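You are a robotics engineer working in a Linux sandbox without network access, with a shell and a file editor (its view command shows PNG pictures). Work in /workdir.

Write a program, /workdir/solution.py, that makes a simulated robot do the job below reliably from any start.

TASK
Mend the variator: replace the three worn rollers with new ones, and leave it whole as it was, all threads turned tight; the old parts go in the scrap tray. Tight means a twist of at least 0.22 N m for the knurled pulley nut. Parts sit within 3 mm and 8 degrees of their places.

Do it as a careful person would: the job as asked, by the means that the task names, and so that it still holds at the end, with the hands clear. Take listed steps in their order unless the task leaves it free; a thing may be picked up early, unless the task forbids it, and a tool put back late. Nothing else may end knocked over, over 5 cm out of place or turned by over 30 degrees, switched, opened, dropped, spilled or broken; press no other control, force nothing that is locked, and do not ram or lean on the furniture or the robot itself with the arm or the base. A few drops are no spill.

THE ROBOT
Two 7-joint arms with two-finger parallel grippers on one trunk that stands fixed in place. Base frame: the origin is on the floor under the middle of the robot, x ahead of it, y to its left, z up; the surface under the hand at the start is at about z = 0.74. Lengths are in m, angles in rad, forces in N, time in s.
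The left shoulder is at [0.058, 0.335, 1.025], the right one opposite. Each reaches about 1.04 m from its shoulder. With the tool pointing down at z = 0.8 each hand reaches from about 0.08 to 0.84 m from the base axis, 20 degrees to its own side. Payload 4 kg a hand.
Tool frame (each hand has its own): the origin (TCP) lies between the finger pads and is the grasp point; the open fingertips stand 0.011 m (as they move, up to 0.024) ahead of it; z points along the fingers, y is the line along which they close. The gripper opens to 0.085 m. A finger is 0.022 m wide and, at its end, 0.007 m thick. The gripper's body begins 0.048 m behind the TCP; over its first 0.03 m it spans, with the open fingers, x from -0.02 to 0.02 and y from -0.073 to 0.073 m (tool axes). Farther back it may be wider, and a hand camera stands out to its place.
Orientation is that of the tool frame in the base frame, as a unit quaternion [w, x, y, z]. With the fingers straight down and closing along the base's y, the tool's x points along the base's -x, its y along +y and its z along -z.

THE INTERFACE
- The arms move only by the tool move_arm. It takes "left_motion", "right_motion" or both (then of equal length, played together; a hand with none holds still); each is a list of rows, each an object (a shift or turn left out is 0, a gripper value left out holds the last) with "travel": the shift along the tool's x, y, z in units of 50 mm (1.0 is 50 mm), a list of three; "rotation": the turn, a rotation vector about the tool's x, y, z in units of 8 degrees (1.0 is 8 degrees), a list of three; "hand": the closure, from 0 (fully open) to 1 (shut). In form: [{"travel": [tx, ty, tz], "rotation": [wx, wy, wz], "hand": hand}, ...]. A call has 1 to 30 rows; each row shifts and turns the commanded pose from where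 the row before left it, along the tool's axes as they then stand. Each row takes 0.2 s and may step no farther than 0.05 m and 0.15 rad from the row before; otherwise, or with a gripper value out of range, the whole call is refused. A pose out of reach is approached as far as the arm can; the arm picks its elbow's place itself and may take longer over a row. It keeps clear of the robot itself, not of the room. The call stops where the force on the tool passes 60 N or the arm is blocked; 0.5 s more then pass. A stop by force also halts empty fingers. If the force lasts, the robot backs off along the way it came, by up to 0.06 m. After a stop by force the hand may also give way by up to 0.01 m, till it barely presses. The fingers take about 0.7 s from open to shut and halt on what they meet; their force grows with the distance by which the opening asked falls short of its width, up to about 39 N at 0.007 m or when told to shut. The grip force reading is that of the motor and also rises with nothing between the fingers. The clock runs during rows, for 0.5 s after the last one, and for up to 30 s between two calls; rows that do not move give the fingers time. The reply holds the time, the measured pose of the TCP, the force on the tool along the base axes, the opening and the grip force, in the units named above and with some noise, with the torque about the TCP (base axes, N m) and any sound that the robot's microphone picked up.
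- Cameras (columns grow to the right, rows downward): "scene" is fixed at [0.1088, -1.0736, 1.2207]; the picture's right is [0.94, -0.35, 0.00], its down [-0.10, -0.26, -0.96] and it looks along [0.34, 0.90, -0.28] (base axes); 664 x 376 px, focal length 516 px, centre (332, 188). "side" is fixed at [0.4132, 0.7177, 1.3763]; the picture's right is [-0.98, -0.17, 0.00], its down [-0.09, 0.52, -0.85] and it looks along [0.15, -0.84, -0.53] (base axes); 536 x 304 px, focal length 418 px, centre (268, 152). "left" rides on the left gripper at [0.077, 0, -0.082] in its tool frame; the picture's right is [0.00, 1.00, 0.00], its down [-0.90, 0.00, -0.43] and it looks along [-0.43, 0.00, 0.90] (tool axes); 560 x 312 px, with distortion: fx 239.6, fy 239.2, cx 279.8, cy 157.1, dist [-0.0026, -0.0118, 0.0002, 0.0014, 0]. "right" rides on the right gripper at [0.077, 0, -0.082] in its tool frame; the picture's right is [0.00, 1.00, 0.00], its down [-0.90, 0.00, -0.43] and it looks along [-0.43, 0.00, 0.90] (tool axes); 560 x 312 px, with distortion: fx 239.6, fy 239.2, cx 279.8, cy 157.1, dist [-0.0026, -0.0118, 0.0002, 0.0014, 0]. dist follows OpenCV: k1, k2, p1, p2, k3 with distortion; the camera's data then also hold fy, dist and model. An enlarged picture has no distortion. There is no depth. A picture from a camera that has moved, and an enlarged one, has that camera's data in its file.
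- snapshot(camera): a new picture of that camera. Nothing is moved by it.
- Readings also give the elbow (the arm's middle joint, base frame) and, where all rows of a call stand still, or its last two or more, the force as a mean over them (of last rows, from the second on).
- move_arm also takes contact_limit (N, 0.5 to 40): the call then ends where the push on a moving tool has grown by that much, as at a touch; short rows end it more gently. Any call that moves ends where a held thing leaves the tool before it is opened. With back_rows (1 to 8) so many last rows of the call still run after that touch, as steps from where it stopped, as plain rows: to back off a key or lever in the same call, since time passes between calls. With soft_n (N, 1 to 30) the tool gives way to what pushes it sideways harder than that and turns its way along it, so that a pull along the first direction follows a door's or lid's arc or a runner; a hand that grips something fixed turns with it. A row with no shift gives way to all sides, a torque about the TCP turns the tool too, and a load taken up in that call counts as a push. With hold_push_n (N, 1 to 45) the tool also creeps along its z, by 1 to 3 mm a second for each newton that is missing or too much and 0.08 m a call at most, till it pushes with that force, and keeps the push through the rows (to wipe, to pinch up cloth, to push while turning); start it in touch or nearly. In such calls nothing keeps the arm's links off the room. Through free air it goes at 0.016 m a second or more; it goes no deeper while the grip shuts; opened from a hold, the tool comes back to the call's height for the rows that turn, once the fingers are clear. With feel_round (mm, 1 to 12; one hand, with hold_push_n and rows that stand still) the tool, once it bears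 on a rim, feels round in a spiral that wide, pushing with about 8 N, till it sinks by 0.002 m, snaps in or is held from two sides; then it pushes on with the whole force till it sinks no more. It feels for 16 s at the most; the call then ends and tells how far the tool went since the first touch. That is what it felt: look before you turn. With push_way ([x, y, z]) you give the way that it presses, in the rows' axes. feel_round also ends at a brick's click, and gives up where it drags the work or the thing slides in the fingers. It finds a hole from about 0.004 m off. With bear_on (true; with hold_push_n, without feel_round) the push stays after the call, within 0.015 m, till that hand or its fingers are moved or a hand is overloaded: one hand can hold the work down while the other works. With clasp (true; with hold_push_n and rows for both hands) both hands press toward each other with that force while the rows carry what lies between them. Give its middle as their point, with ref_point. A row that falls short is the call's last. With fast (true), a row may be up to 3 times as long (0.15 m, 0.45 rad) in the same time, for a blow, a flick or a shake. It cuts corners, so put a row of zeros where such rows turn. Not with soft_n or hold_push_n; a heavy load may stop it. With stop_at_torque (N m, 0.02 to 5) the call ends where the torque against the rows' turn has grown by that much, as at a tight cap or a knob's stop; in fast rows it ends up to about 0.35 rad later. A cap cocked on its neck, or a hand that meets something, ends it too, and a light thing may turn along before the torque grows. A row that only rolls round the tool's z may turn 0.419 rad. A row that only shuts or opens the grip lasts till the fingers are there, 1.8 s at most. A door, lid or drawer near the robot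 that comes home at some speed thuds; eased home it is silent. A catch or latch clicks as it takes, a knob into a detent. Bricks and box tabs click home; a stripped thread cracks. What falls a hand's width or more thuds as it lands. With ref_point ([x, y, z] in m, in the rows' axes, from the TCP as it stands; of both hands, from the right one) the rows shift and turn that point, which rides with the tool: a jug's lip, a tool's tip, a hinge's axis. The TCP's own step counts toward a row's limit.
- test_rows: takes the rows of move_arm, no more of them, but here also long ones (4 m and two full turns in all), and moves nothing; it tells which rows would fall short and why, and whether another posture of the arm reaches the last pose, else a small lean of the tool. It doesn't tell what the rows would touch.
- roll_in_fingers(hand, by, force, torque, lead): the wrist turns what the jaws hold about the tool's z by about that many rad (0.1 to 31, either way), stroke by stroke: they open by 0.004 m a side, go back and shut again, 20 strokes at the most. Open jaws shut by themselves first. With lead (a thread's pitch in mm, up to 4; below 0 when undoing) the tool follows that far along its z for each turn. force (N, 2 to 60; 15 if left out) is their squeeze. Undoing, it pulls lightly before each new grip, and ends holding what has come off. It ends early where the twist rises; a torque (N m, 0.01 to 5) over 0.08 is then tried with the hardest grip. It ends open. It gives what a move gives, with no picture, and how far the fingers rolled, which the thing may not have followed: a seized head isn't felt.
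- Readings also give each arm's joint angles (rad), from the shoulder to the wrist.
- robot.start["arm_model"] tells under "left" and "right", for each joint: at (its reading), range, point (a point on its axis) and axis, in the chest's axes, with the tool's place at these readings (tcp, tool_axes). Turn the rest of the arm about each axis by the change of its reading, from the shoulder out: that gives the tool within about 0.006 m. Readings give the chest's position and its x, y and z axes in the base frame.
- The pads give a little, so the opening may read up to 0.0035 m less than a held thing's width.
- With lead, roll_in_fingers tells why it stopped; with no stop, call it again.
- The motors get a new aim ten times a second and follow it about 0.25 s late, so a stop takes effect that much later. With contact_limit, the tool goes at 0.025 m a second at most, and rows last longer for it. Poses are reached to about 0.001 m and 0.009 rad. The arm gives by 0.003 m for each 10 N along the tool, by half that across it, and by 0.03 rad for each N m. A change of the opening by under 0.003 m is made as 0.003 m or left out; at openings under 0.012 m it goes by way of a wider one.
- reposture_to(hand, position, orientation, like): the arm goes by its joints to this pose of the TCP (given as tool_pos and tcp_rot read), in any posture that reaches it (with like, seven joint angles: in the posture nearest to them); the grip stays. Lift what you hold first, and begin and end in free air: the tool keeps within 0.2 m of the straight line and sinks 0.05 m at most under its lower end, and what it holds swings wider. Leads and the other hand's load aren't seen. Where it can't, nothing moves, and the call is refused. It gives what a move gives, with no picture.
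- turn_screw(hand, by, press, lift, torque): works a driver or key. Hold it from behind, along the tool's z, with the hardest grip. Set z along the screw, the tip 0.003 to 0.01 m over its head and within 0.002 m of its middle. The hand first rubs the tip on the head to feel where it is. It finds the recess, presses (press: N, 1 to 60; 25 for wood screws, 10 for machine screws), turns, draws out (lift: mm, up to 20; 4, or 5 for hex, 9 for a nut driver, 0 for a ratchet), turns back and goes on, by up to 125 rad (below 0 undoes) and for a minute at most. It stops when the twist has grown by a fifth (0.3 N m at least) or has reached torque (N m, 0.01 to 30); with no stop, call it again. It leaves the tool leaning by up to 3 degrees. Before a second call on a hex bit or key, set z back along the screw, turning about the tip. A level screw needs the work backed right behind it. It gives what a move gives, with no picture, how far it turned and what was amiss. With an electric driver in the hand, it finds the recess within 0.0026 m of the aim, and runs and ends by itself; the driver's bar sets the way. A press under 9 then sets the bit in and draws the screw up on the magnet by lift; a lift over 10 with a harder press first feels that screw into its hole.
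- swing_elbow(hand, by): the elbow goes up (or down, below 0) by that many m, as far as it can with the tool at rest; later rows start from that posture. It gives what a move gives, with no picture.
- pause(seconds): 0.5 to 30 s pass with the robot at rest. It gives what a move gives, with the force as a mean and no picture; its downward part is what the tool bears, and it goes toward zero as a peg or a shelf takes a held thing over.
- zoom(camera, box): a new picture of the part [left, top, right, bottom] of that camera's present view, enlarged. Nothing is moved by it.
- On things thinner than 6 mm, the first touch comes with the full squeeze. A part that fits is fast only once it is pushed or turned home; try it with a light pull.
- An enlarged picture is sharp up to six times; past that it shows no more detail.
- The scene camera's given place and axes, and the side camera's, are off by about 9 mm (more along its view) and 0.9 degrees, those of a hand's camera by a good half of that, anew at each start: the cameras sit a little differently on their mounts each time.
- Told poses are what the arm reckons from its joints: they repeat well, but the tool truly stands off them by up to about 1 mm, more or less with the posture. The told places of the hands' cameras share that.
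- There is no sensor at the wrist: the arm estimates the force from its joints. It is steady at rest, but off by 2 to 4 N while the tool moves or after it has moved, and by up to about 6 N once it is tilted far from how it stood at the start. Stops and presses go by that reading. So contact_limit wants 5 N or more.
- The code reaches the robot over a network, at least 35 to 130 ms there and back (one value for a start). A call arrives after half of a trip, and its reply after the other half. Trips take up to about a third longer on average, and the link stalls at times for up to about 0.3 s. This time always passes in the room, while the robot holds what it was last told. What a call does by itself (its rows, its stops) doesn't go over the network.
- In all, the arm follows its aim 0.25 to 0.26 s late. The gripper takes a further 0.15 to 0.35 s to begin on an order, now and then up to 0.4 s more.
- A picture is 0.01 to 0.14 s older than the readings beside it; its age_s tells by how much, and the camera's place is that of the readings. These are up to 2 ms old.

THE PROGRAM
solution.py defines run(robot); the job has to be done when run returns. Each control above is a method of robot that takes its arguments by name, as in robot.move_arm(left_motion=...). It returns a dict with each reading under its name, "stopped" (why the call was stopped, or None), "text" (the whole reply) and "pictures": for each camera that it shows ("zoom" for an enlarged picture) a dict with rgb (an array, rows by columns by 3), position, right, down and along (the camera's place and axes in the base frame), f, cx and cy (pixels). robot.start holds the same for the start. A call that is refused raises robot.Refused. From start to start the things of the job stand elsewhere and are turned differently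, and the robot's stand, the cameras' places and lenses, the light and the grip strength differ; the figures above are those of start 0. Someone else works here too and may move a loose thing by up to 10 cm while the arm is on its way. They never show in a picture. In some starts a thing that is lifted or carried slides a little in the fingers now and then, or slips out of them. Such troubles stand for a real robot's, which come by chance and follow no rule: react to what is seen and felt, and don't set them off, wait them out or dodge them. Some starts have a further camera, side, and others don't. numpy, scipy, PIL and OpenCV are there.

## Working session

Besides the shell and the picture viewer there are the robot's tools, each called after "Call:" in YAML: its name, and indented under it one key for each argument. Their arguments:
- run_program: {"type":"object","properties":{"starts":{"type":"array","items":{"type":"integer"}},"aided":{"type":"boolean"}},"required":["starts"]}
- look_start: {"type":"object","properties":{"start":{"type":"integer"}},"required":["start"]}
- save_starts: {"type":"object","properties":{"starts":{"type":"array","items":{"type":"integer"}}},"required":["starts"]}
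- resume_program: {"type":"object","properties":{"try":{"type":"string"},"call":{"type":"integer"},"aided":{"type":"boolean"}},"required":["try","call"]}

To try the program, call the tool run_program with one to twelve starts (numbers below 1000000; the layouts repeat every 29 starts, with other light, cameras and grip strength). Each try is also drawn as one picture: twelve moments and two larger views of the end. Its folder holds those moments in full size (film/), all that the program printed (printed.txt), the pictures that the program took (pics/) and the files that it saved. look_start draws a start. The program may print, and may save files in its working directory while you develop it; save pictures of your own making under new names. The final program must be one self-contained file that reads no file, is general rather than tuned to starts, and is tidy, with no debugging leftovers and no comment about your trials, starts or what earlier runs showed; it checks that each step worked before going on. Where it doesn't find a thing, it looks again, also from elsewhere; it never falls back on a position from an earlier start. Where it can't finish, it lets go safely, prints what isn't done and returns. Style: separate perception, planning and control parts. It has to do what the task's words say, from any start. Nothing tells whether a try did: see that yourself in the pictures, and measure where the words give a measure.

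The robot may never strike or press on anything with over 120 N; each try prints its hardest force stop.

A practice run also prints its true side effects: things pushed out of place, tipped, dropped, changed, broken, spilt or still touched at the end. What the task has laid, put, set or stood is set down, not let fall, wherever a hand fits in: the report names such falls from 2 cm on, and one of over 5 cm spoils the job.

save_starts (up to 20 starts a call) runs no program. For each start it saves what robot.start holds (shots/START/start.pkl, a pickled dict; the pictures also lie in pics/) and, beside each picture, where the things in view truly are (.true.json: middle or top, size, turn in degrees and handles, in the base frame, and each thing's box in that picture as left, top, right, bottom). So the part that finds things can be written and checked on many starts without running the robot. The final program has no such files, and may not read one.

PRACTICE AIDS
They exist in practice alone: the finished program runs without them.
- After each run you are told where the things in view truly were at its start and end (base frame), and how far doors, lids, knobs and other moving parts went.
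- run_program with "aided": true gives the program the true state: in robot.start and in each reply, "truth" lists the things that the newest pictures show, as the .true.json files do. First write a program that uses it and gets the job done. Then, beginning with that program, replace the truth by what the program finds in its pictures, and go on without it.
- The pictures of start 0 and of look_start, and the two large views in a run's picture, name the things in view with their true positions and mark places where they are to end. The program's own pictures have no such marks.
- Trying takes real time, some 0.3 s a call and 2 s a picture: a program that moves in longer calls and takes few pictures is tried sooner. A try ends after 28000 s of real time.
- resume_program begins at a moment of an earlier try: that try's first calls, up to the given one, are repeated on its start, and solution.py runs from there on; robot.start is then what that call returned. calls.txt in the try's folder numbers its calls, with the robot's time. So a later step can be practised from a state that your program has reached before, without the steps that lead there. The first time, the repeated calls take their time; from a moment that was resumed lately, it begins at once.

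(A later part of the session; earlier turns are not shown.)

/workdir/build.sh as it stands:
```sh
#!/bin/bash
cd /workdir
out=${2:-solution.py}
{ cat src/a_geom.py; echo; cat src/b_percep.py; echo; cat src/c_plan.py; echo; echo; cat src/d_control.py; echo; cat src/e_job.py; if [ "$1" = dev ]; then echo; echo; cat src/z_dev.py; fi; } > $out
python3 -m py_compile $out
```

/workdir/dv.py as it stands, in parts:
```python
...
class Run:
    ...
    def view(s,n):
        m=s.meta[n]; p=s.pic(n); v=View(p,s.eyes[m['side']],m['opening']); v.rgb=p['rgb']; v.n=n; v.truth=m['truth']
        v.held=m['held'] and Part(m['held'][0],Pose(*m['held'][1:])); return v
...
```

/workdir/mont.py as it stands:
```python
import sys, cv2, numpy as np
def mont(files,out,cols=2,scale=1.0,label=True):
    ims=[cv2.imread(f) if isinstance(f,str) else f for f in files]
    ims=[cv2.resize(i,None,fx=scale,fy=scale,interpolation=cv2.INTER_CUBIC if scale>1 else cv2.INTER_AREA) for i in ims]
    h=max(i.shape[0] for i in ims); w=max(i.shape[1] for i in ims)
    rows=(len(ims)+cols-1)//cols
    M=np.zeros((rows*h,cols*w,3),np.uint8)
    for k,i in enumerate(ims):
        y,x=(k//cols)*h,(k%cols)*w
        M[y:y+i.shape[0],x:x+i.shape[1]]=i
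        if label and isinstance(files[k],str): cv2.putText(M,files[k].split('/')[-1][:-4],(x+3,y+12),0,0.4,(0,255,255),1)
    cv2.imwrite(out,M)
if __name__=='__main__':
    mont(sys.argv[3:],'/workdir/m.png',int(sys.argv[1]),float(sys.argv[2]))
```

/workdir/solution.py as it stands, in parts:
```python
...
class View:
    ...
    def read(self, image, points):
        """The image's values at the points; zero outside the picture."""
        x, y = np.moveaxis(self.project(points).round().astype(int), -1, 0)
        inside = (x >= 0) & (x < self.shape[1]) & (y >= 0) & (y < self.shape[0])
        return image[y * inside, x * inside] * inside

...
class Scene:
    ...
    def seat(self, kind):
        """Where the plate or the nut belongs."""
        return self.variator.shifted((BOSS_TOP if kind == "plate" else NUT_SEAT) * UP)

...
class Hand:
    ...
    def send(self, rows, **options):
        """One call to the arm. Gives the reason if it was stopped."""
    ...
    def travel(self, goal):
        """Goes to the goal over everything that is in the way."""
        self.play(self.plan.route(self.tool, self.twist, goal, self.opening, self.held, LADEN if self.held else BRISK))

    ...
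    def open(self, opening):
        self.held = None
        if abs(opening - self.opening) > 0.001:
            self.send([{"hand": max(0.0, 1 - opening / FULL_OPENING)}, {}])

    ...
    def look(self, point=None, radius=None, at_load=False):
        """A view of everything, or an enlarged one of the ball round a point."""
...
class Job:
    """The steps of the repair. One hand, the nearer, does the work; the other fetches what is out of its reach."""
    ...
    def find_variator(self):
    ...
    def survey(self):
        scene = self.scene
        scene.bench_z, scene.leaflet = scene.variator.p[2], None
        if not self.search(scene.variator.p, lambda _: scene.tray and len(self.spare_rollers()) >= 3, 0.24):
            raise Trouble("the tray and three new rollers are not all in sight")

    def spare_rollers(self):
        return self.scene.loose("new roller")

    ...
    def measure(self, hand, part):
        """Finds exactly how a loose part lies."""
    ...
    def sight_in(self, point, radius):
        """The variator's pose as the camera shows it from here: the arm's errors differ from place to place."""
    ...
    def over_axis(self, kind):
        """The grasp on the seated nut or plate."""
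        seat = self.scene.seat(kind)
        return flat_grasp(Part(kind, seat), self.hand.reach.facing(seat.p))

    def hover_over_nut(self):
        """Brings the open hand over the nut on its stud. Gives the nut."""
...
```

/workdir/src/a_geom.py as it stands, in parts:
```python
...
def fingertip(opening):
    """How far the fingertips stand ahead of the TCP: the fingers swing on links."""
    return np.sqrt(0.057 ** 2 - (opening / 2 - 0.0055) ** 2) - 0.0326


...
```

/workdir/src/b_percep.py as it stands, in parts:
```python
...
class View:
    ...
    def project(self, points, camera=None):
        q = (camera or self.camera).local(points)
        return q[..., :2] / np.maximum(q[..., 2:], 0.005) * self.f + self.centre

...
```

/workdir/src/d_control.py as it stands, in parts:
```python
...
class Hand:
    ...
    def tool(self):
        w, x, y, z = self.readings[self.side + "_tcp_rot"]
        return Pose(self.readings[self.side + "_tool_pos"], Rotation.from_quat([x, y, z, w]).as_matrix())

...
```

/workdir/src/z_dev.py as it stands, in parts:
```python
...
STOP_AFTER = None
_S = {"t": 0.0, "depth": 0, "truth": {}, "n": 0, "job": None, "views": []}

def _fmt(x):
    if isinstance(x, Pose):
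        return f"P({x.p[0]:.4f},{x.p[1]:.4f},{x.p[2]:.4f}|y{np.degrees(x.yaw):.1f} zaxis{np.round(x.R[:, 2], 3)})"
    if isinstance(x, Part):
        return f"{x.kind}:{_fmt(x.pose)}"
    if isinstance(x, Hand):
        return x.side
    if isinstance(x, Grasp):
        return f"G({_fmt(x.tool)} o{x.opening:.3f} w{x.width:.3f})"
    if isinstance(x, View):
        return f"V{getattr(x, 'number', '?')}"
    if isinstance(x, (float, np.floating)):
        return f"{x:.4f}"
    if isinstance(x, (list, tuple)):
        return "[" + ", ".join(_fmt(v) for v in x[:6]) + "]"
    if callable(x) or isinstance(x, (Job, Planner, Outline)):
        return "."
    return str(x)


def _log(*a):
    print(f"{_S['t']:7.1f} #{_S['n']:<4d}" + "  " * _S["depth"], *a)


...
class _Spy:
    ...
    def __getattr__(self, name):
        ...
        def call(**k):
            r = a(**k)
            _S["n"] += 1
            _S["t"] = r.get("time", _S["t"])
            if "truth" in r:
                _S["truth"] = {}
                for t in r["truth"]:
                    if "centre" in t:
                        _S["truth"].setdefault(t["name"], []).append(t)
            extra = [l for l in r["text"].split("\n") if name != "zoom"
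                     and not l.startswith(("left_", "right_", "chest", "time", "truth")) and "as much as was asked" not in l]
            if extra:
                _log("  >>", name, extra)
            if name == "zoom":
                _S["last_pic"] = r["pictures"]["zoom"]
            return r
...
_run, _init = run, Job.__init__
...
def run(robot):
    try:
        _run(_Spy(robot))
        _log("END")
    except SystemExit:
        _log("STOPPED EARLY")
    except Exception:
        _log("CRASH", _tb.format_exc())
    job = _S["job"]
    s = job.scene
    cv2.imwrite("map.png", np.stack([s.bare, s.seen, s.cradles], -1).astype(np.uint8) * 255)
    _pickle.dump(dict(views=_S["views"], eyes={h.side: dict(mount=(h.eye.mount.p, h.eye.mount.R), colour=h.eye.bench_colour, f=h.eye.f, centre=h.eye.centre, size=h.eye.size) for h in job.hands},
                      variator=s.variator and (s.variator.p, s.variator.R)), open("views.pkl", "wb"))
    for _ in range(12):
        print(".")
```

View /workdir/m.png

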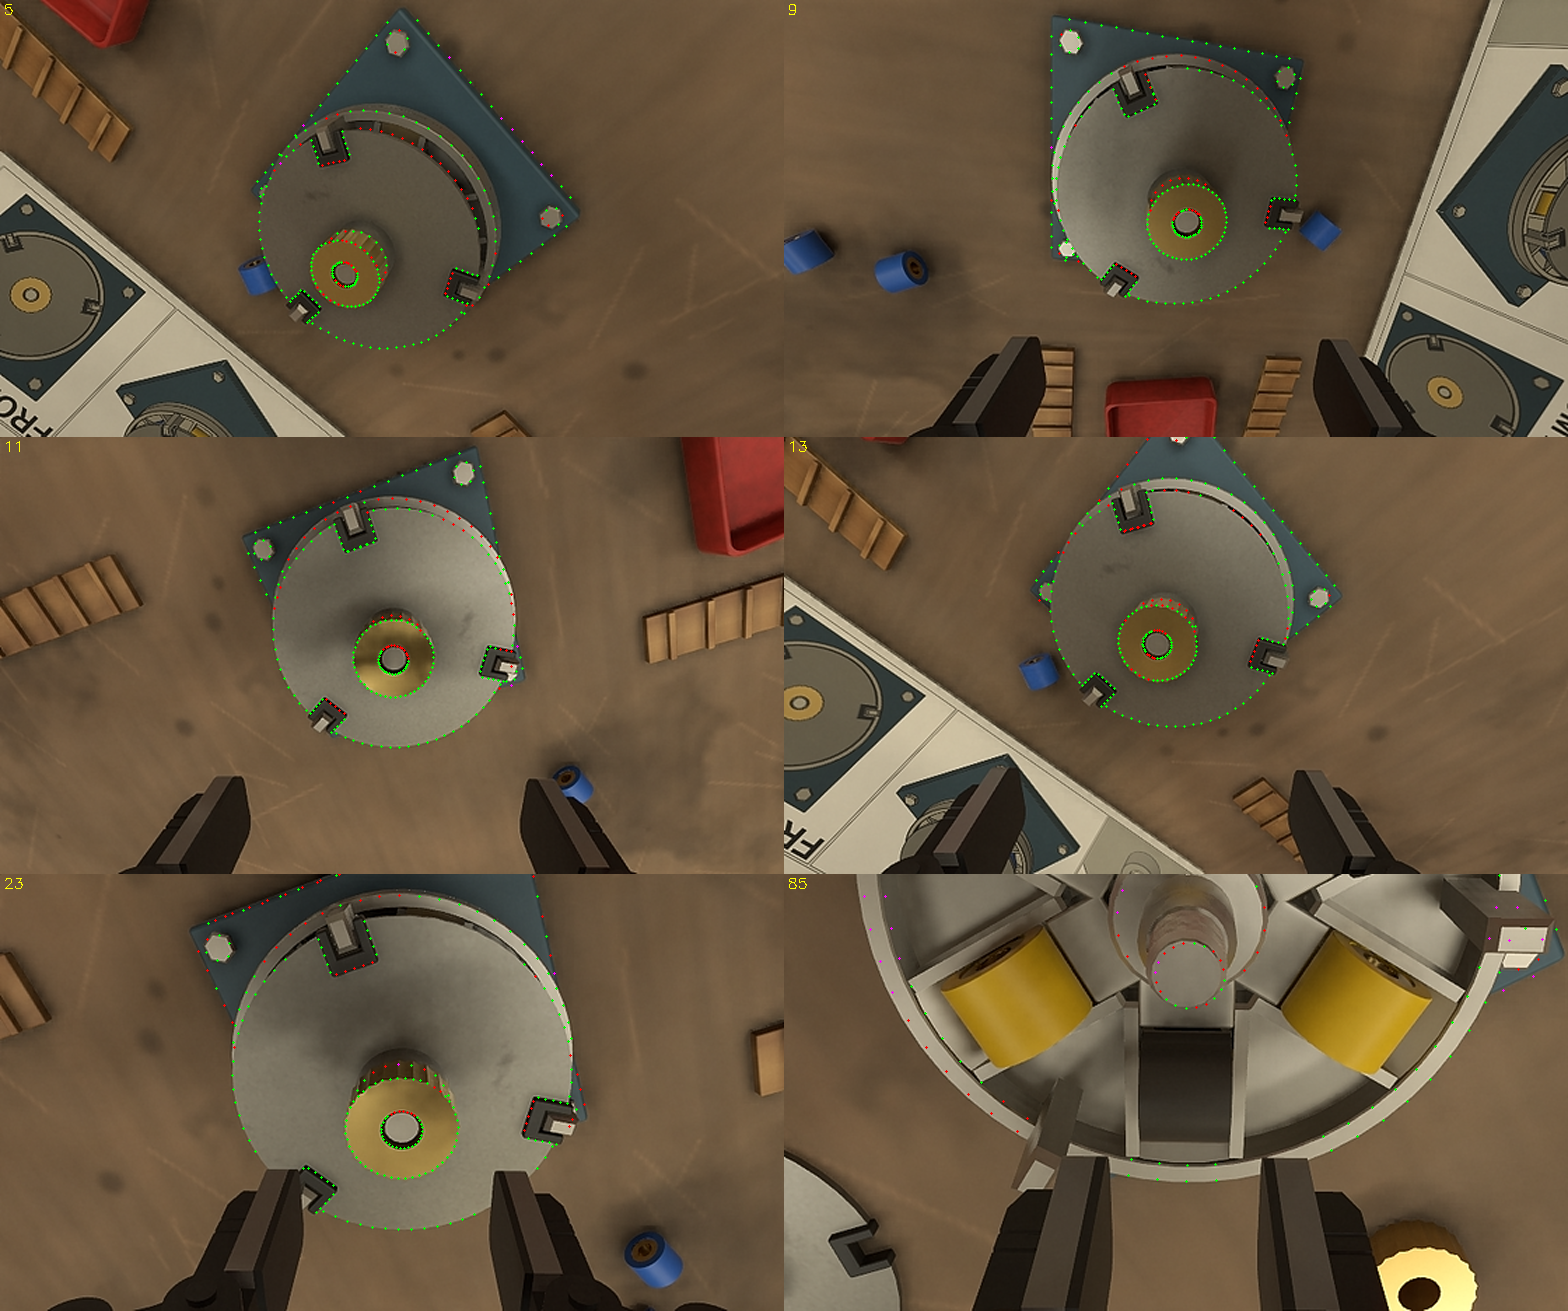

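```bash
cd /workdir; cat > t3.py <<'E'
from dv import *
def tips(v,op,k=3):
    im=cv2.resize(v.rgb[...,::-1].copy(),None,fx=k,fy=k,interpolation=cv2.INTER_CUBIC)
    im=(255*(im/255.)**0.6).astype(np.uint8)
    tip=fingertip(op); P=[]
    for s in (-1,1):
        y0,y1=s*op/2,s*(op/2+0.0075)
        for seg in ([[.011,y0,tip-.038],[.011,y0,tip],[.011,y1,tip],[.011,y1,tip-.038]],[[.011,y0,tip],[-.011,y0,tip],[-.011,y0,tip-.038]]):
            px=((v.project(v.tool(seg))+.5)*k-.5); P+=list(px)
            cv2.polylines(im,[px.round().astype(np.int32)],False,(0,255,255),1)
    P=np.array(P); x0,y0=np.maximum(P.min(0)-40,0).astype(int); x1,y1=(P.max(0)+40).astype(int)
    im=im[y0:y1,x0:x1]; return cv2.resize(im,None,fx=780/im.shape[1],fy=780/im.shape[1])[:420]
ims=[]
for name,ns in (('011_start11',(11,23,85,115)),('011_start0',(11,26))):
    r=Run(name)
    for n in ns: ims.append(tips(r.view(n),r.meta[n]['opening']))
mont(ims,'m.png',2)
E
python3 t3.py
```

```text
(no output)
```

View /workdir/m.png

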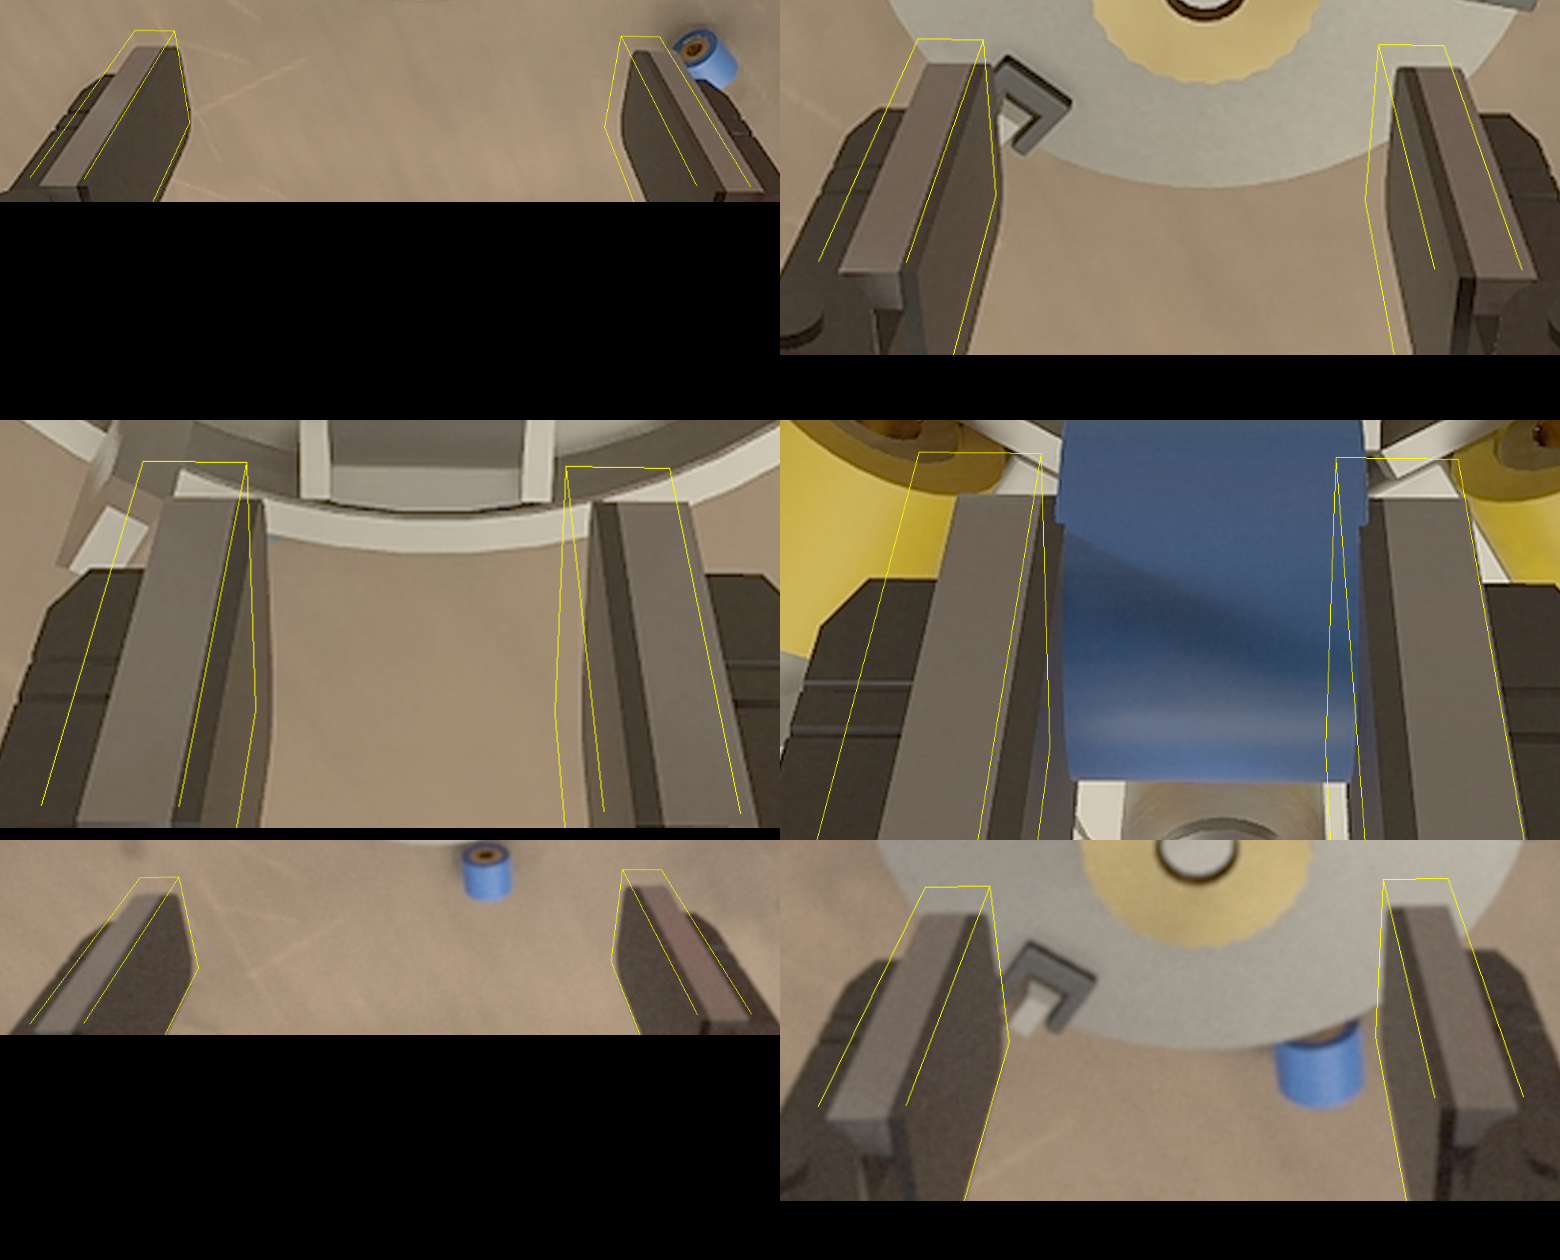

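```bash
cd /workdir; python3 - <<'E'
p='src/z_dev.py'; s=open(p).read()
s=s.replace('''    print(f"{_S['t']:7.1f} #{_S['n']:<4d}" + "  " * _S["depth"], *a)''','''    _LOG.write((f"{_S['t']:6.1f} #{_S['n']:<4d}" + " " * _S["depth"] + " ".join(map(str, a))).replace(" zaxis[0. 0. 1.]", "").replace(" zaxis[ 0.  0. -1.]", "").replace(" -> None", "") + "\\n")
    _LOG.flush()
    if a[0] in ("!! TROUBLE", "CRASH", "END"):
        _S["brief"].append(f"{_S['t']:.0f}s " + " ".join(map(str, a))[-200:])''')
s=s.replace('''"views": []}''','''"views": [], "brief": []}
_LOG = open("log.txt", "w")
EXPERIMENT = None''')
s=s.replace('(Job, Planner, Outline)','(Job, Planner, Outline, Scene)')
s=s.replace('''"chest", "time", "truth")) and''','''"chest", "time", "truth")) and "joints allow" not in l and''')
s=s.replace('''        _run(_Spy(robot))
''','''        (EXPERIMENT or _run)(_Spy(robot))
''')
s=s.replace('''    for _ in range(12):
        print(".")
''','''    print("\\n".join(_S["brief"][-8:]))
''')
open(p,'w').write(s)
E
cat > x1.py <<'E'


def EXPERIMENT(robot):
    job = Job(robot)
    job.find_variator()
    hand, scene = job.hand, job.scene
    hand.open(0.045)
    try:
        job.survey()
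    except Trouble:
        pass
    for roller in list(job.spare_rollers()):
        try:
            job.measure(hand, roller)
        except Trouble:
            pass
    hand.travel(job.over_axis("nut").hover)
    job.sight_in(scene.seat("plate").p, 0.075)
    job.hover_over_nut()
    for opening in (0.085, 0.045, 0.023):
        hand.open(opening)
        hand.send([{}, {}])
        _log("fingers", opening, hand.opening, _fmt(hand.look(hand.tool([0, 0, 0.01]), 0.012 + opening * 0.3)))
E
./build.sh dev; cat x1.py >> solution.py
```

```text
(no output)
```

Call:
run_program:
  starts: [1,2,6,9,12,14,17,19,22,23,27,28]
  aided: true

```text
start 1: the program ran to its end; ended at 71 s after 54 calls; force stops 0; side effects: none; picture: runs/012_start1/film.png
truly, at the start (base frame, m): blue roller middle [0.465, -0.079, 0.751], turned -81.0 degrees; blue roller middle [0.725, 0.151, 0.751], turned -142.0 degrees; yellow roller middle [0.61, 0.148, 0.801], turned 90.0 degrees; blue roller middle [0.522, 0.063, 0.751], turned -66.0 degrees; yellow roller middle [0.577, 0.091, 0.801], turned -150.0 degrees; ramp plate middle [0.611, 0.11, 0.822], turned -90.0 degrees; knurled pulley nut middle [0.61, 0.11, 0.838], turned -90.0 degrees; worn roller middle [0.577, 0.129, 0.801], turned 150.0 degrees; scrap tray top [0.635, -0.139, 0.744], turned -91.0 degrees; roller cradle middle [0.54, -0.11, 0.745], turned -90.0 degrees; roller cradle middle [0.68, 0.33, 0.745], turned -90.0 degrees; scrap tray middle [0.635, -0.139, 0.754], turned -91.0 degrees; roller cradle middle [0.73, -0.11, 0.745], turned -90.0 degrees
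truly, at the end (base frame, m): blue roller middle [0.465, -0.079, 0.751], turned -81.0 degrees; blue roller middle [0.725, 0.151, 0.751], turned -142.0 degrees; yellow roller middle [0.61, 0.148, 0.801], turned 90.0 degrees; blue roller middle [0.522, 0.063, 0.751], turned -66.0 degrees; yellow roller middle [0.577, 0.091, 0.801], turned -150.0 degrees; ramp plate middle [0.611, 0.11, 0.822], turned -90.0 degrees; knurled pulley nut middle [0.61, 0.11, 0.838], turned -90.0 degrees; worn roller middle [0.577, 0.129, 0.801], turned 150.0 degrees; scrap tray top [0.635, -0.139, 0.744], turned -91.0 degrees; roller cradle middle [0.54, -0.11, 0.745], turned -90.0 degrees; roller cradle middle [0.68, 0.33, 0.745], turned -90.0 degrees; scrap tray middle [0.635, -0.139, 0.754], turned -91.0 degrees; leaflet middle [0.893, 0.04, 0.873], turned -96.0 degrees; roller cradle middle [0.73, -0.11, 0.745], turned -90.0 degrees
71s END

start 2: the program ran to its end; ended at 72 s after 56 calls; force stops 0; side effects: none; picture: runs/012_start2/film.png
truly, at the start (base frame, m): blue roller middle [0.518, 0.109, 0.752], turned -7.0 degrees; yellow roller middle [0.643, 0.091, 0.801], turned -30.0 degrees; blue roller middle [0.4, -0.059, 0.751], turned 81.0 degrees; blue roller middle [0.464, -0.003, 0.751], turned -47.0 degrees; yellow roller middle [0.577, 0.091, 0.801], turned -150.0 degrees; ramp plate middle [0.611, 0.11, 0.822], turned -90.0 degrees; knurled pulley nut middle [0.61, 0.11, 0.838], turned -90.0 degrees; worn roller middle [0.61, 0.072, 0.801], turned -90.0 degrees; scrap tray top [0.638, -0.12, 0.744], turned -102.0 degrees; roller cradle middle [0.54, -0.11, 0.745], turned -90.0 degrees; scrap tray middle [0.638, -0.12, 0.754], turned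 -102.0 degrees; roller cradle middle [0.68, 0.33, 0.745], turned -90.0 degrees; roller cradle middle [0.73, -0.11, 0.745], turned -90.0 degrees
truly, at the end (base frame, m): blue roller middle [0.518, 0.109, 0.752], turned -7.0 degrees; yellow roller middle [0.643, 0.091, 0.801], turned -30.0 degrees; blue roller middle [0.4, -0.059, 0.751], turned 81.0 degrees; blue roller middle [0.464, -0.003, 0.751], turned -47.0 degrees; yellow roller middle [0.577, 0.091, 0.801], turned -150.0 degrees; ramp plate middle [0.611, 0.11, 0.822], turned -90.0 degrees; knurled pulley nut middle [0.61, 0.11, 0.838], turned -90.0 degrees; worn roller middle [0.61, 0.072, 0.801], turned -90.0 degrees; scrap tray top [0.638, -0.12, 0.744], turned -102.0 degrees; scrap tray middle [0.638, -0.12, 0.754], turned -102.0 degrees; roller cradle middle [0.54, -0.11, 0.745], turned -90.0 degrees; roller cradle middle [0.68, 0.33, 0.745], turned -90.0 degrees; roller cradle middle [0.73, -0.11, 0.745], turned -90.0 degrees; leaflet middle [0.921, -0.004, 0.873], turned -90.0 degrees
72s END

start 6: the program ran to its end; ended at 71 s after 52 calls; force stops 0; side effects: none; picture: runs/012_start6/film.png
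truly, at the start (base frame, m): blue roller middle [0.755, -0.223, 0.751], turned 119.0 degrees; blue roller middle [0.516, -0.144, 0.751], turned -29.0 degrees; blue roller middle [0.547, 0.063, 0.751], turned 77.0 degrees; yellow roller middle [0.627, 0.091, 0.801], turned -150.0 degrees; ramp plate middle [0.661, 0.11, 0.822], turned -90.0 degrees; knurled pulley nut middle [0.66, 0.11, 0.838], turned -90.0 degrees; worn roller middle [0.66, 0.072, 0.801], turned -90.0 degrees; scrap tray top [0.682, -0.119, 0.744], turned -93.0 degrees; roller cradle middle [0.59, -0.11, 0.745], turned -90.0 degrees; scrap tray middle [0.682, -0.119, 0.754], turned -93.0 degrees; roller cradle middle [0.78, -0.11, 0.745], turned -90.0 degrees
truly, at the end (base frame, m): blue roller middle [0.755, -0.223, 0.751], turned 119.0 degrees; blue roller middle [0.516, -0.144, 0.751], turned -29.0 degrees; blue roller middle [0.547, 0.063, 0.751], turned 77.0 degrees; yellow roller middle [0.627, 0.091, 0.801], turned -150.0 degrees; ramp plate middle [0.661, 0.11, 0.822], turned -90.0 degrees; knurled pulley nut middle [0.66, 0.11, 0.838], turned -90.0 degrees; worn roller middle [0.66, 0.072, 0.801], turned -90.0 degrees; scrap tray top [0.682, -0.119, 0.744], turned -93.0 degrees; leaflet middle [0.923, 0.177, 0.873], turned -88.0 degrees; scrap tray middle [0.682, -0.119, 0.754], turned -93.0 degrees; roller cradle middle [0.59, -0.11, 0.745], turned -90.0 degrees; roller cradle middle [0.73, 0.33, 0.745], turned -90.0 degrees; roller cradle middle [0.78, -0.11, 0.745], turned -90.0 degrees
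71s END

start 9: the program ran to its end; ended at 24 s after 13 calls; force stops 0; side effects: none; picture: runs/012_start9/film.png
truly, at the start (base frame, m): blue roller middle [0.714, 0.112, 0.751], turned -43.0 degrees; blue roller middle [0.421, -0.064, 0.751], turned 30.0 degrees; blue roller middle [0.684, -0.028, 0.751], turned 15.0 degrees; yellow roller middle [0.577, 0.041, 0.801], turned -150.0 degrees; ramp plate middle [0.611, 0.06, 0.822], turned -90.0 degrees; knurled pulley nut middle [0.61, 0.06, 0.838], turned -90.0 degrees; worn roller middle [0.61, 0.022, 0.801], turned -90.0 degrees; scrap tray top [0.642, -0.168, 0.744], turned -100.0 degrees; roller cradle middle [0.54, -0.16, 0.745], turned -90.0 degrees; roller cradle middle [0.68, 0.28, 0.745], turned -90.0 degrees; scrap tray middle [0.642, -0.168, 0.754], turned -100.0 degrees
truly, at the end (base frame, m): blue roller middle [0.714, 0.112, 0.751], turned -43.0 degrees; blue roller middle [0.421, -0.064, 0.751], turned 30.0 degrees; blue roller middle [0.684, -0.028, 0.751], turned 15.0 degrees; yellow roller middle [0.577, 0.041, 0.801], turned -150.0 degrees; ramp plate middle [0.611, 0.06, 0.822], turned -90.0 degrees; knurled pulley nut middle [0.61, 0.06, 0.838], turned -90.0 degrees; worn roller middle [0.61, 0.022, 0.801], turned -90.0 degrees; scrap tray top [0.642, -0.168, 0.744], turned -100.0 degrees; leaflet middle [0.853, 0.153, 0.873], turned -91.0 degrees; roller cradle middle [0.68, 0.28, 0.745], turned -90.0 degrees; scrap tray middle [0.642, -0.168, 0.754], turned -100.0 degrees; roller cradle middle [0.73, -0.16, 0.745], turned -90.0 degrees; roller cradle middle [0.54, -0.16, 0.745], turned -90.0 degrees
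24s !! TROUBLE calibrate the variator does not look as it should
24s in wrapper
    out = fn(*a, **k)
  File "solution.py", line 1291, in calibrate
    raise Trouble("the variator does not look as it should")
<run_path>.Trouble: the variator does not look as it should

start 12: the program ran to its end; ended at 68 s after 56 calls; force stops 0; side effects: none; picture: runs/012_start12/film.png
truly, at the start (base frame, m): blue roller middle [0.46, -0.127, 0.751], turned -82.0 degrees; blue roller middle [0.41, -0.158, 0.751], turned -96.0 degrees; yellow roller middle [0.61, 0.048, 0.801], turned 90.0 degrees; blue roller middle [0.368, -0.161, 0.751], turned 150.0 degrees; yellow roller middle [0.577, -0.009, 0.801], turned -150.0 degrees; ramp plate middle [0.61, 0.01, 0.822], turned -90.0 degrees; knurled pulley nut middle [0.61, 0.01, 0.838], turned -90.0 degrees; worn roller middle [0.61, -0.028, 0.801], turned -90.0 degrees; worn roller middle [0.577, 0.029, 0.801], turned 150.0 degrees; scrap tray top [0.626, -0.179, 0.744], turned -82.0 degrees; roller cradle middle [0.54, -0.21, 0.745], turned -90.0 degrees; roller cradle middle [0.68, 0.23, 0.745], turned -90.0 degrees; scrap tray middle [0.626, -0.179, 0.754], turned -82.0 degrees
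truly, at the end (base frame, m): blue roller middle [0.46, -0.127, 0.751], turned -82.0 degrees; blue roller middle [0.41, -0.158, 0.751], turned -96.0 degrees; yellow roller middle [0.61, 0.048, 0.801], turned 90.0 degrees; blue roller middle [0.368, -0.161, 0.751], turned 150.0 degrees; yellow roller middle [0.577, -0.009, 0.801], turned -150.0 degrees; ramp plate middle [0.61, 0.01, 0.822], turned -90.0 degrees; knurled pulley nut middle [0.61, 0.01, 0.838], turned -90.0 degrees; worn roller middle [0.61, -0.028, 0.801], turned -90.0 degrees; worn roller middle [0.577, 0.029, 0.801], turned 150.0 degrees; scrap tray top [0.626, -0.179, 0.744], turned -82.0 degrees; scrap tray middle [0.626, -0.179, 0.754], turned -82.0 degrees; leaflet middle [0.848, 0.105, 0.873], turned -89.0 degrees; roller cradle middle [0.68, 0.23, 0.745], turned -90.0 degrees; roller cradle middle [0.54, -0.21, 0.745], turned -90.0 degrees; roller cradle middle [0.73, -0.21, 0.745], turned -90.0 degrees
68s END

start 14: the program ran to its end; ended at 15 s after 8 calls; force stops 0; side effects: none; picture: runs/012_start14/film.png
truly, at the start (base frame, m): blue roller middle [0.625, 0.206, 0.751], turned 128.0 degrees; blue roller middle [0.569, 0.017, 0.751], turned 28.0 degrees; yellow roller middle [0.66, 0.148, 0.801], turned 90.0 degrees; blue roller middle [0.549, 0.089, 0.751], turned 47.0 degrees; yellow roller middle [0.627, 0.091, 0.801], turned -150.0 degrees; ramp plate middle [0.661, 0.11, 0.822], turned -90.0 degrees; knurled pulley nut middle [0.66, 0.11, 0.838], turned -90.0 degrees; worn roller middle [0.627, 0.129, 0.801], turned 150.0 degrees; scrap tray top [0.688, -0.087, 0.744], turned -83.0 degrees; roller cradle middle [0.59, -0.11, 0.745], turned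 -90.0 degrees; scrap tray middle [0.688, -0.087, 0.754], turned -83.0 degrees
truly, at the end (base frame, m): blue roller middle [0.625, 0.206, 0.751], turned 128.0 degrees; blue roller middle [0.569, 0.017, 0.751], turned 28.0 degrees; yellow roller middle [0.66, 0.148, 0.801], turned 90.0 degrees; blue roller middle [0.549, 0.089, 0.751], turned 47.0 degrees; yellow roller middle [0.627, 0.091, 0.801], turned -150.0 degrees; ramp plate middle [0.661, 0.11, 0.822], turned -90.0 degrees; knurled pulley nut middle [0.66, 0.11, 0.838], turned -90.0 degrees; worn roller middle [0.627, 0.129, 0.801], turned 150.0 degrees; scrap tray top [0.688, -0.087, 0.744], turned -83.0 degrees; scrap tray middle [0.688, -0.087, 0.754], turned -83.0 degrees; roller cradle middle [0.59, -0.11, 0.745], turned -90.0 degrees; roller cradle middle [0.78, -0.11, 0.745], turned -90.0 degrees; roller cradle middle [0.73, 0.33, 0.745], turned -90.0 degrees; leaflet middle [0.97, 0.033, 0.873], turned -89.0 degrees
15s !! TROUBLE travel the left arm did not get there (out of reach)
15s ^^
  File "solution.py", line 1167, in play
    raise Trouble(f"the {self.side} arm did not get there ({stopped or 'out of reach'})")
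<run_path>.Trouble: the left arm did not get there (out of reach)

start 17: the program ran to its end; ended at 68 s after 54 calls; force stops 0; side effects: none; picture: runs/012_start17/film.png
truly, at the start (base frame, m): blue roller middle [0.534, -0.15, 0.751], turned 33.0 degrees; blue roller middle [0.651, -0.127, 0.751], turned -112.0 degrees; blue roller middle [0.513, 0.197, 0.751], turned 99.0 degrees; yellow roller middle [0.627, 0.141, 0.801], turned -150.0 degrees; ramp plate middle [0.661, 0.16, 0.822], turned -90.0 degrees; knurled pulley nut middle [0.66, 0.16, 0.838], turned -90.0 degrees; worn roller middle [0.66, 0.122, 0.801], turned -90.0 degrees; scrap tray top [0.674, -0.029, 0.744], turned -84.0 degrees; roller cradle middle [0.59, -0.06, 0.745], turned -90.0 degrees; scrap tray middle [0.674, -0.029, 0.754], turned -84.0 degrees
truly, at the end (base frame, m): blue roller middle [0.534, -0.15, 0.751], turned 33.0 degrees; blue roller middle [0.651, -0.127, 0.751], turned -112.0 degrees; blue roller middle [0.513, 0.197, 0.751], turned 99.0 degrees; yellow roller middle [0.627, 0.141, 0.801], turned -150.0 degrees; ramp plate middle [0.661, 0.16, 0.822], turned -90.0 degrees; knurled pulley nut middle [0.66, 0.16, 0.838], turned -90.0 degrees; worn roller middle [0.66, 0.122, 0.801], turned -90.0 degrees; scrap tray top [0.674, -0.029, 0.744], turned -84.0 degrees; scrap tray middle [0.674, -0.029, 0.754], turned -84.0 degrees; roller cradle middle [0.59, -0.06, 0.745], turned -90.0 degrees; roller cradle middle [0.73, 0.38, 0.745], turned -90.0 degrees; leaflet middle [0.946, 0.187, 0.873], turned -98.0 degrees; roller cradle middle [0.78, -0.06, 0.745], turned -90.0 degrees
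68s END

start 19: the program ran to its end; ended at 83 s after 57 calls; force stops 0; side effects: none; picture: runs/012_start19/film.png
truly, at the start (base frame, m): blue roller middle [0.503, -0.027, 0.752], turned -36.0 degrees; blue roller middle [0.581, -0.162, 0.751], turned -100.0 degrees; blue roller middle [0.7, 0.098, 0.751], turned -27.0 degrees; yellow roller middle [0.627, 0.191, 0.801], turned -150.0 degrees; ramp plate middle [0.66, 0.21, 0.822], turned -90.0 degrees; knurled pulley nut middle [0.66, 0.21, 0.838], turned -90.0 degrees; worn roller middle [0.66, 0.172, 0.801], turned -90.0 degrees; scrap tray top [0.693, -0.032, 0.744], turned -98.0 degrees; roller cradle middle [0.591, -0.004, 0.745], turned -101.0 degrees; scrap tray middle [0.693, -0.032, 0.754], turned -98.0 degrees
truly, at the end (base frame, m): blue roller middle [0.503, -0.027, 0.752], turned -36.0 degrees; blue roller middle [0.581, -0.162, 0.751], turned -100.0 degrees; blue roller middle [0.7, 0.098, 0.751], turned -27.0 degrees; yellow roller middle [0.627, 0.191, 0.801], turned -150.0 degrees; ramp plate middle [0.66, 0.21, 0.822], turned -90.0 degrees; knurled pulley nut middle [0.66, 0.21, 0.838], turned -90.0 degrees; worn roller middle [0.66, 0.172, 0.801], turned -90.0 degrees; scrap tray top [0.693, -0.032, 0.744], turned -98.0 degrees; roller cradle middle [0.591, -0.004, 0.745], turned -101.0 degrees; roller cradle middle [0.73, 0.43, 0.745], turned -90.0 degrees; scrap tray middle [0.693, -0.032, 0.754], turned -98.0 degrees; leaflet middle [0.943, 0.265, 0.873], turned -89.0 degrees; roller cradle middle [0.78, -0.01, 0.745], turned -90.0 degrees
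82s END

start 22: the program ran to its end; ended at 73 s after 54 calls; force stops 0; side effects: none; picture: runs/012_start22/film.png
truly, at the start (base frame, m): blue roller middle [0.746, 0.074, 0.751], turned 163.0 degrees; blue roller middle [0.407, -0.159, 0.749], turned 3.0 degrees; yellow roller middle [0.61, 0.098, 0.801], turned 90.0 degrees; blue roller middle [0.501, 0.161, 0.751], turned 80.0 degrees; yellow roller middle [0.577, 0.041, 0.801], turned -150.0 degrees; ramp plate middle [0.61, 0.06, 0.822], turned -90.0 degrees; knurled pulley nut middle [0.61, 0.06, 0.838], turned -90.0 degrees; worn roller middle [0.61, 0.022, 0.801], turned -90.0 degrees; worn roller middle [0.577, 0.079, 0.801], turned 150.0 degrees; scrap tray top [0.646, -0.166, 0.744], turned -90.0 degrees; roller cradle middle [0.417, -0.062, 0.745], turned -104.0 degrees; scrap tray middle [0.646, -0.166, 0.754], turned -90.0 degrees; roller cradle middle [0.73, -0.16, 0.745], turned -90.0 degrees
truly, at the end (base frame, m): blue roller middle [0.746, 0.074, 0.751], turned 163.0 degrees; blue roller middle [0.407, -0.159, 0.749], turned 3.0 degrees; yellow roller middle [0.61, 0.098, 0.801], turned 90.0 degrees; blue roller middle [0.501, 0.161, 0.751], turned 80.0 degrees; yellow roller middle [0.577, 0.041, 0.801], turned -150.0 degrees; ramp plate middle [0.61, 0.06, 0.822], turned -90.0 degrees; knurled pulley nut middle [0.61, 0.06, 0.838], turned -90.0 degrees; worn roller middle [0.61, 0.022, 0.801], turned -90.0 degrees; worn roller middle [0.577, 0.079, 0.801], turned 150.0 degrees; scrap tray top [0.646, -0.166, 0.744], turned -90.0 degrees; scrap tray middle [0.646, -0.166, 0.754], turned -90.0 degrees; roller cradle middle [0.417, -0.062, 0.745],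 turned -104.0 degrees; roller cradle middle [0.68, 0.28, 0.745], turned -90.0 degrees; roller cradle middle [0.73, -0.16, 0.745], turned -90.0 degrees; leaflet middle [0.911, 0.12, 0.873], turned -87.0 degrees
72s END

start 23: the program ran to its end; ended at 77 s after 56 calls; force stops 0; side effects: none; picture: runs/012_start23/film.png
truly, at the start (base frame, m): blue roller middle [0.763, 0.049, 0.751], turned -88.0 degrees; blue roller middle [0.789, -0.041, 0.751], turned 25.0 degrees; blue roller middle [0.753, -0.134, 0.751], turned 5.0 degrees; yellow roller middle [0.627, -0.059, 0.801], turned -150.0 degrees; ramp plate middle [0.661, -0.04, 0.822], turned -90.0 degrees; knurled pulley nut middle [0.66, -0.04, 0.838], turned -90.0 degrees; worn roller middle [0.66, -0.078, 0.801], turned -90.0 degrees; scrap tray top [0.511, -0.073, 0.744], turned -64.0 degrees; scrap tray middle [0.511, -0.073, 0.754], turned -64.0 degrees; roller cradle middle [0.59, -0.26, 0.745], turned -90.0 degrees; roller cradle middle [0.73, 0.18, 0.745], turned -90.0 degrees
truly, at the end (base frame, m): blue roller middle [0.763, 0.049, 0.751], turned -88.0 degrees; blue roller middle [0.789, -0.041, 0.751], turned 25.0 degrees; blue roller middle [0.753, -0.134, 0.751], turned 5.0 degrees; yellow roller middle [0.627, -0.059, 0.801], turned -150.0 degrees; ramp plate middle [0.661, -0.04, 0.822], turned -90.0 degrees; knurled pulley nut middle [0.66, -0.04, 0.838], turned -90.0 degrees; worn roller middle [0.66, -0.078, 0.801], turned -90.0 degrees; scrap tray top [0.511, -0.073, 0.744], turned -64.0 degrees; scrap tray middle [0.511, -0.073, 0.754], turned -64.0 degrees; roller cradle middle [0.59, -0.26, 0.745], turned -90.0 degrees; leaflet middle [0.924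, -0.119, 0.873], turned -89.0 degrees; roller cradle middle [0.73, 0.18, 0.745], turned -90.0 degrees; roller cradle middle [0.78, -0.26, 0.745], turned -90.0 degrees
76s END

start 27: the program ran to its end; ended at 72 s after 56 calls; force stops 0; side effects: none; picture: runs/012_start27/film.png
truly, at the start (base frame, m): blue roller middle [0.626, -0.209, 0.751], turned 6.0 degrees; yellow roller middle [0.693, 0.141, 0.801], turned -30.0 degrees; blue roller middle [0.643, 0.062, 0.751], turned 155.0 degrees; blue roller middle [0.408, 0.092, 0.751], turned 86.0 degrees; yellow roller middle [0.627, 0.141, 0.801], turned -150.0 degrees; ramp plate middle [0.661, 0.16, 0.822], turned -90.0 degrees; knurled pulley nut middle [0.66, 0.16, 0.838], turned -90.0 degrees; worn roller middle [0.66, 0.122, 0.801], turned -90.0 degrees; worn roller middle [0.627, 0.179, 0.801], turned 150.0 degrees; scrap tray top [0.698, -0.033, 0.744], turned -92.0 degrees; roller cradle middle [0.59, -0.06, 0.745], turned -90.0 degrees; scrap tray middle [0.698, -0.033, 0.754], turned -92.0 degrees
truly, at the end (base frame, m): blue roller middle [0.626, -0.209, 0.751], turned 6.0 degrees; yellow roller middle [0.693, 0.141, 0.801], turned -30.0 degrees; blue roller middle [0.643, 0.062, 0.751], turned 155.0 degrees; blue roller middle [0.408, 0.092, 0.751], turned 86.0 degrees; yellow roller middle [0.627, 0.141, 0.801], turned -150.0 degrees; ramp plate middle [0.661, 0.16, 0.822], turned -90.0 degrees; knurled pulley nut middle [0.66, 0.16, 0.838], turned -90.0 degrees; worn roller middle [0.66, 0.122, 0.801], turned -90.0 degrees; worn roller middle [0.627, 0.179, 0.801], turned 150.0 degrees; scrap tray top [0.698, -0.033, 0.744], turned -92.0 degrees; scrap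 tray middle [0.698, -0.033, 0.754], turned -92.0 degrees; roller cradle middle [0.73, 0.38, 0.745], turned -90.0 degrees; roller cradle middle [0.59, -0.06, 0.745], turned -90.0 degrees; roller cradle middle [0.78, -0.06, 0.745], turned -90.0 degrees; leaflet middle [0.94, 0.262, 0.873], turned -83.0 degrees
72s END

start 28: the program ran to its end; ended at 24 s after 13 calls; force stops 0; side effects: none; picture: runs/012_start28/film.png
truly, at the start (base frame, m): blue roller middle [0.722, -0.213, 0.751], turned 134.0 degrees; blue roller middle [0.723, 0.247, 0.751], turned 151.0 degrees; blue roller middle [0.527, 0.047, 0.751], turned -17.0 degrees; yellow roller middle [0.677, 0.091, 0.801], turned -150.0 degrees; ramp plate middle [0.71, 0.11, 0.822], turned -90.0 degrees; knurled pulley nut middle [0.71, 0.11, 0.838], turned -90.0 degrees; worn roller middle [0.71, 0.072, 0.801], turned -90.0 degrees; worn roller middle [0.677, 0.129, 0.801], turned 150.0 degrees; scrap tray top [0.726, -0.109, 0.744], turned -81.0 degrees; roller cradle middle [0.64, -0.11, 0.745], turned -90.0 degrees; roller cradle middle [0.78, 0.33, 0.745], turned -90.0 degrees; scrap tray middle [0.726, -0.109, 0.754], turned -81.0 degrees
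truly, at the end (base frame, m): blue roller middle [0.722, -0.213, 0.751], turned 134.0 degrees; blue roller middle [0.723, 0.247, 0.751], turned 151.0 degrees; blue roller middle [0.527, 0.047, 0.751], turned -17.0 degrees; yellow roller middle [0.677, 0.091, 0.801], turned -150.0 degrees; ramp plate middle [0.71, 0.11, 0.822], turned -90.0 degrees; knurled pulley nut middle [0.71, 0.11, 0.838], turned -90.0 degrees; worn roller middle [0.71, 0.072, 0.801], turned -90.0 degrees; worn roller middle [0.677, 0.129, 0.801], turned 150.0 degrees; scrap tray top [0.726, -0.109, 0.744], turned -81.0 degrees; roller cradle middle [0.78, 0.33, 0.745], turned -90.0 degrees; scrap tray middle [0.726, -0.109, 0.754], turned -81.0 degrees; leaflet middle [0.993, 0.0, 0.873], turned -95.0 degrees; roller cradle middle [0.64, -0.11, 0.745], turned -90.0 degrees; roller cradle middle [0.83, -0.11, 0.745], turned -90.0 degrees
24s !! TROUBLE calibrate the variator does not look as it should
24s in wrapper
    out = fn(*a, **k)
  File "solution.py", line 1291, in calibrate
    raise Trouble("the variator does not look as it should")
<run_path>.Trouble: the variator does not look as it should
```

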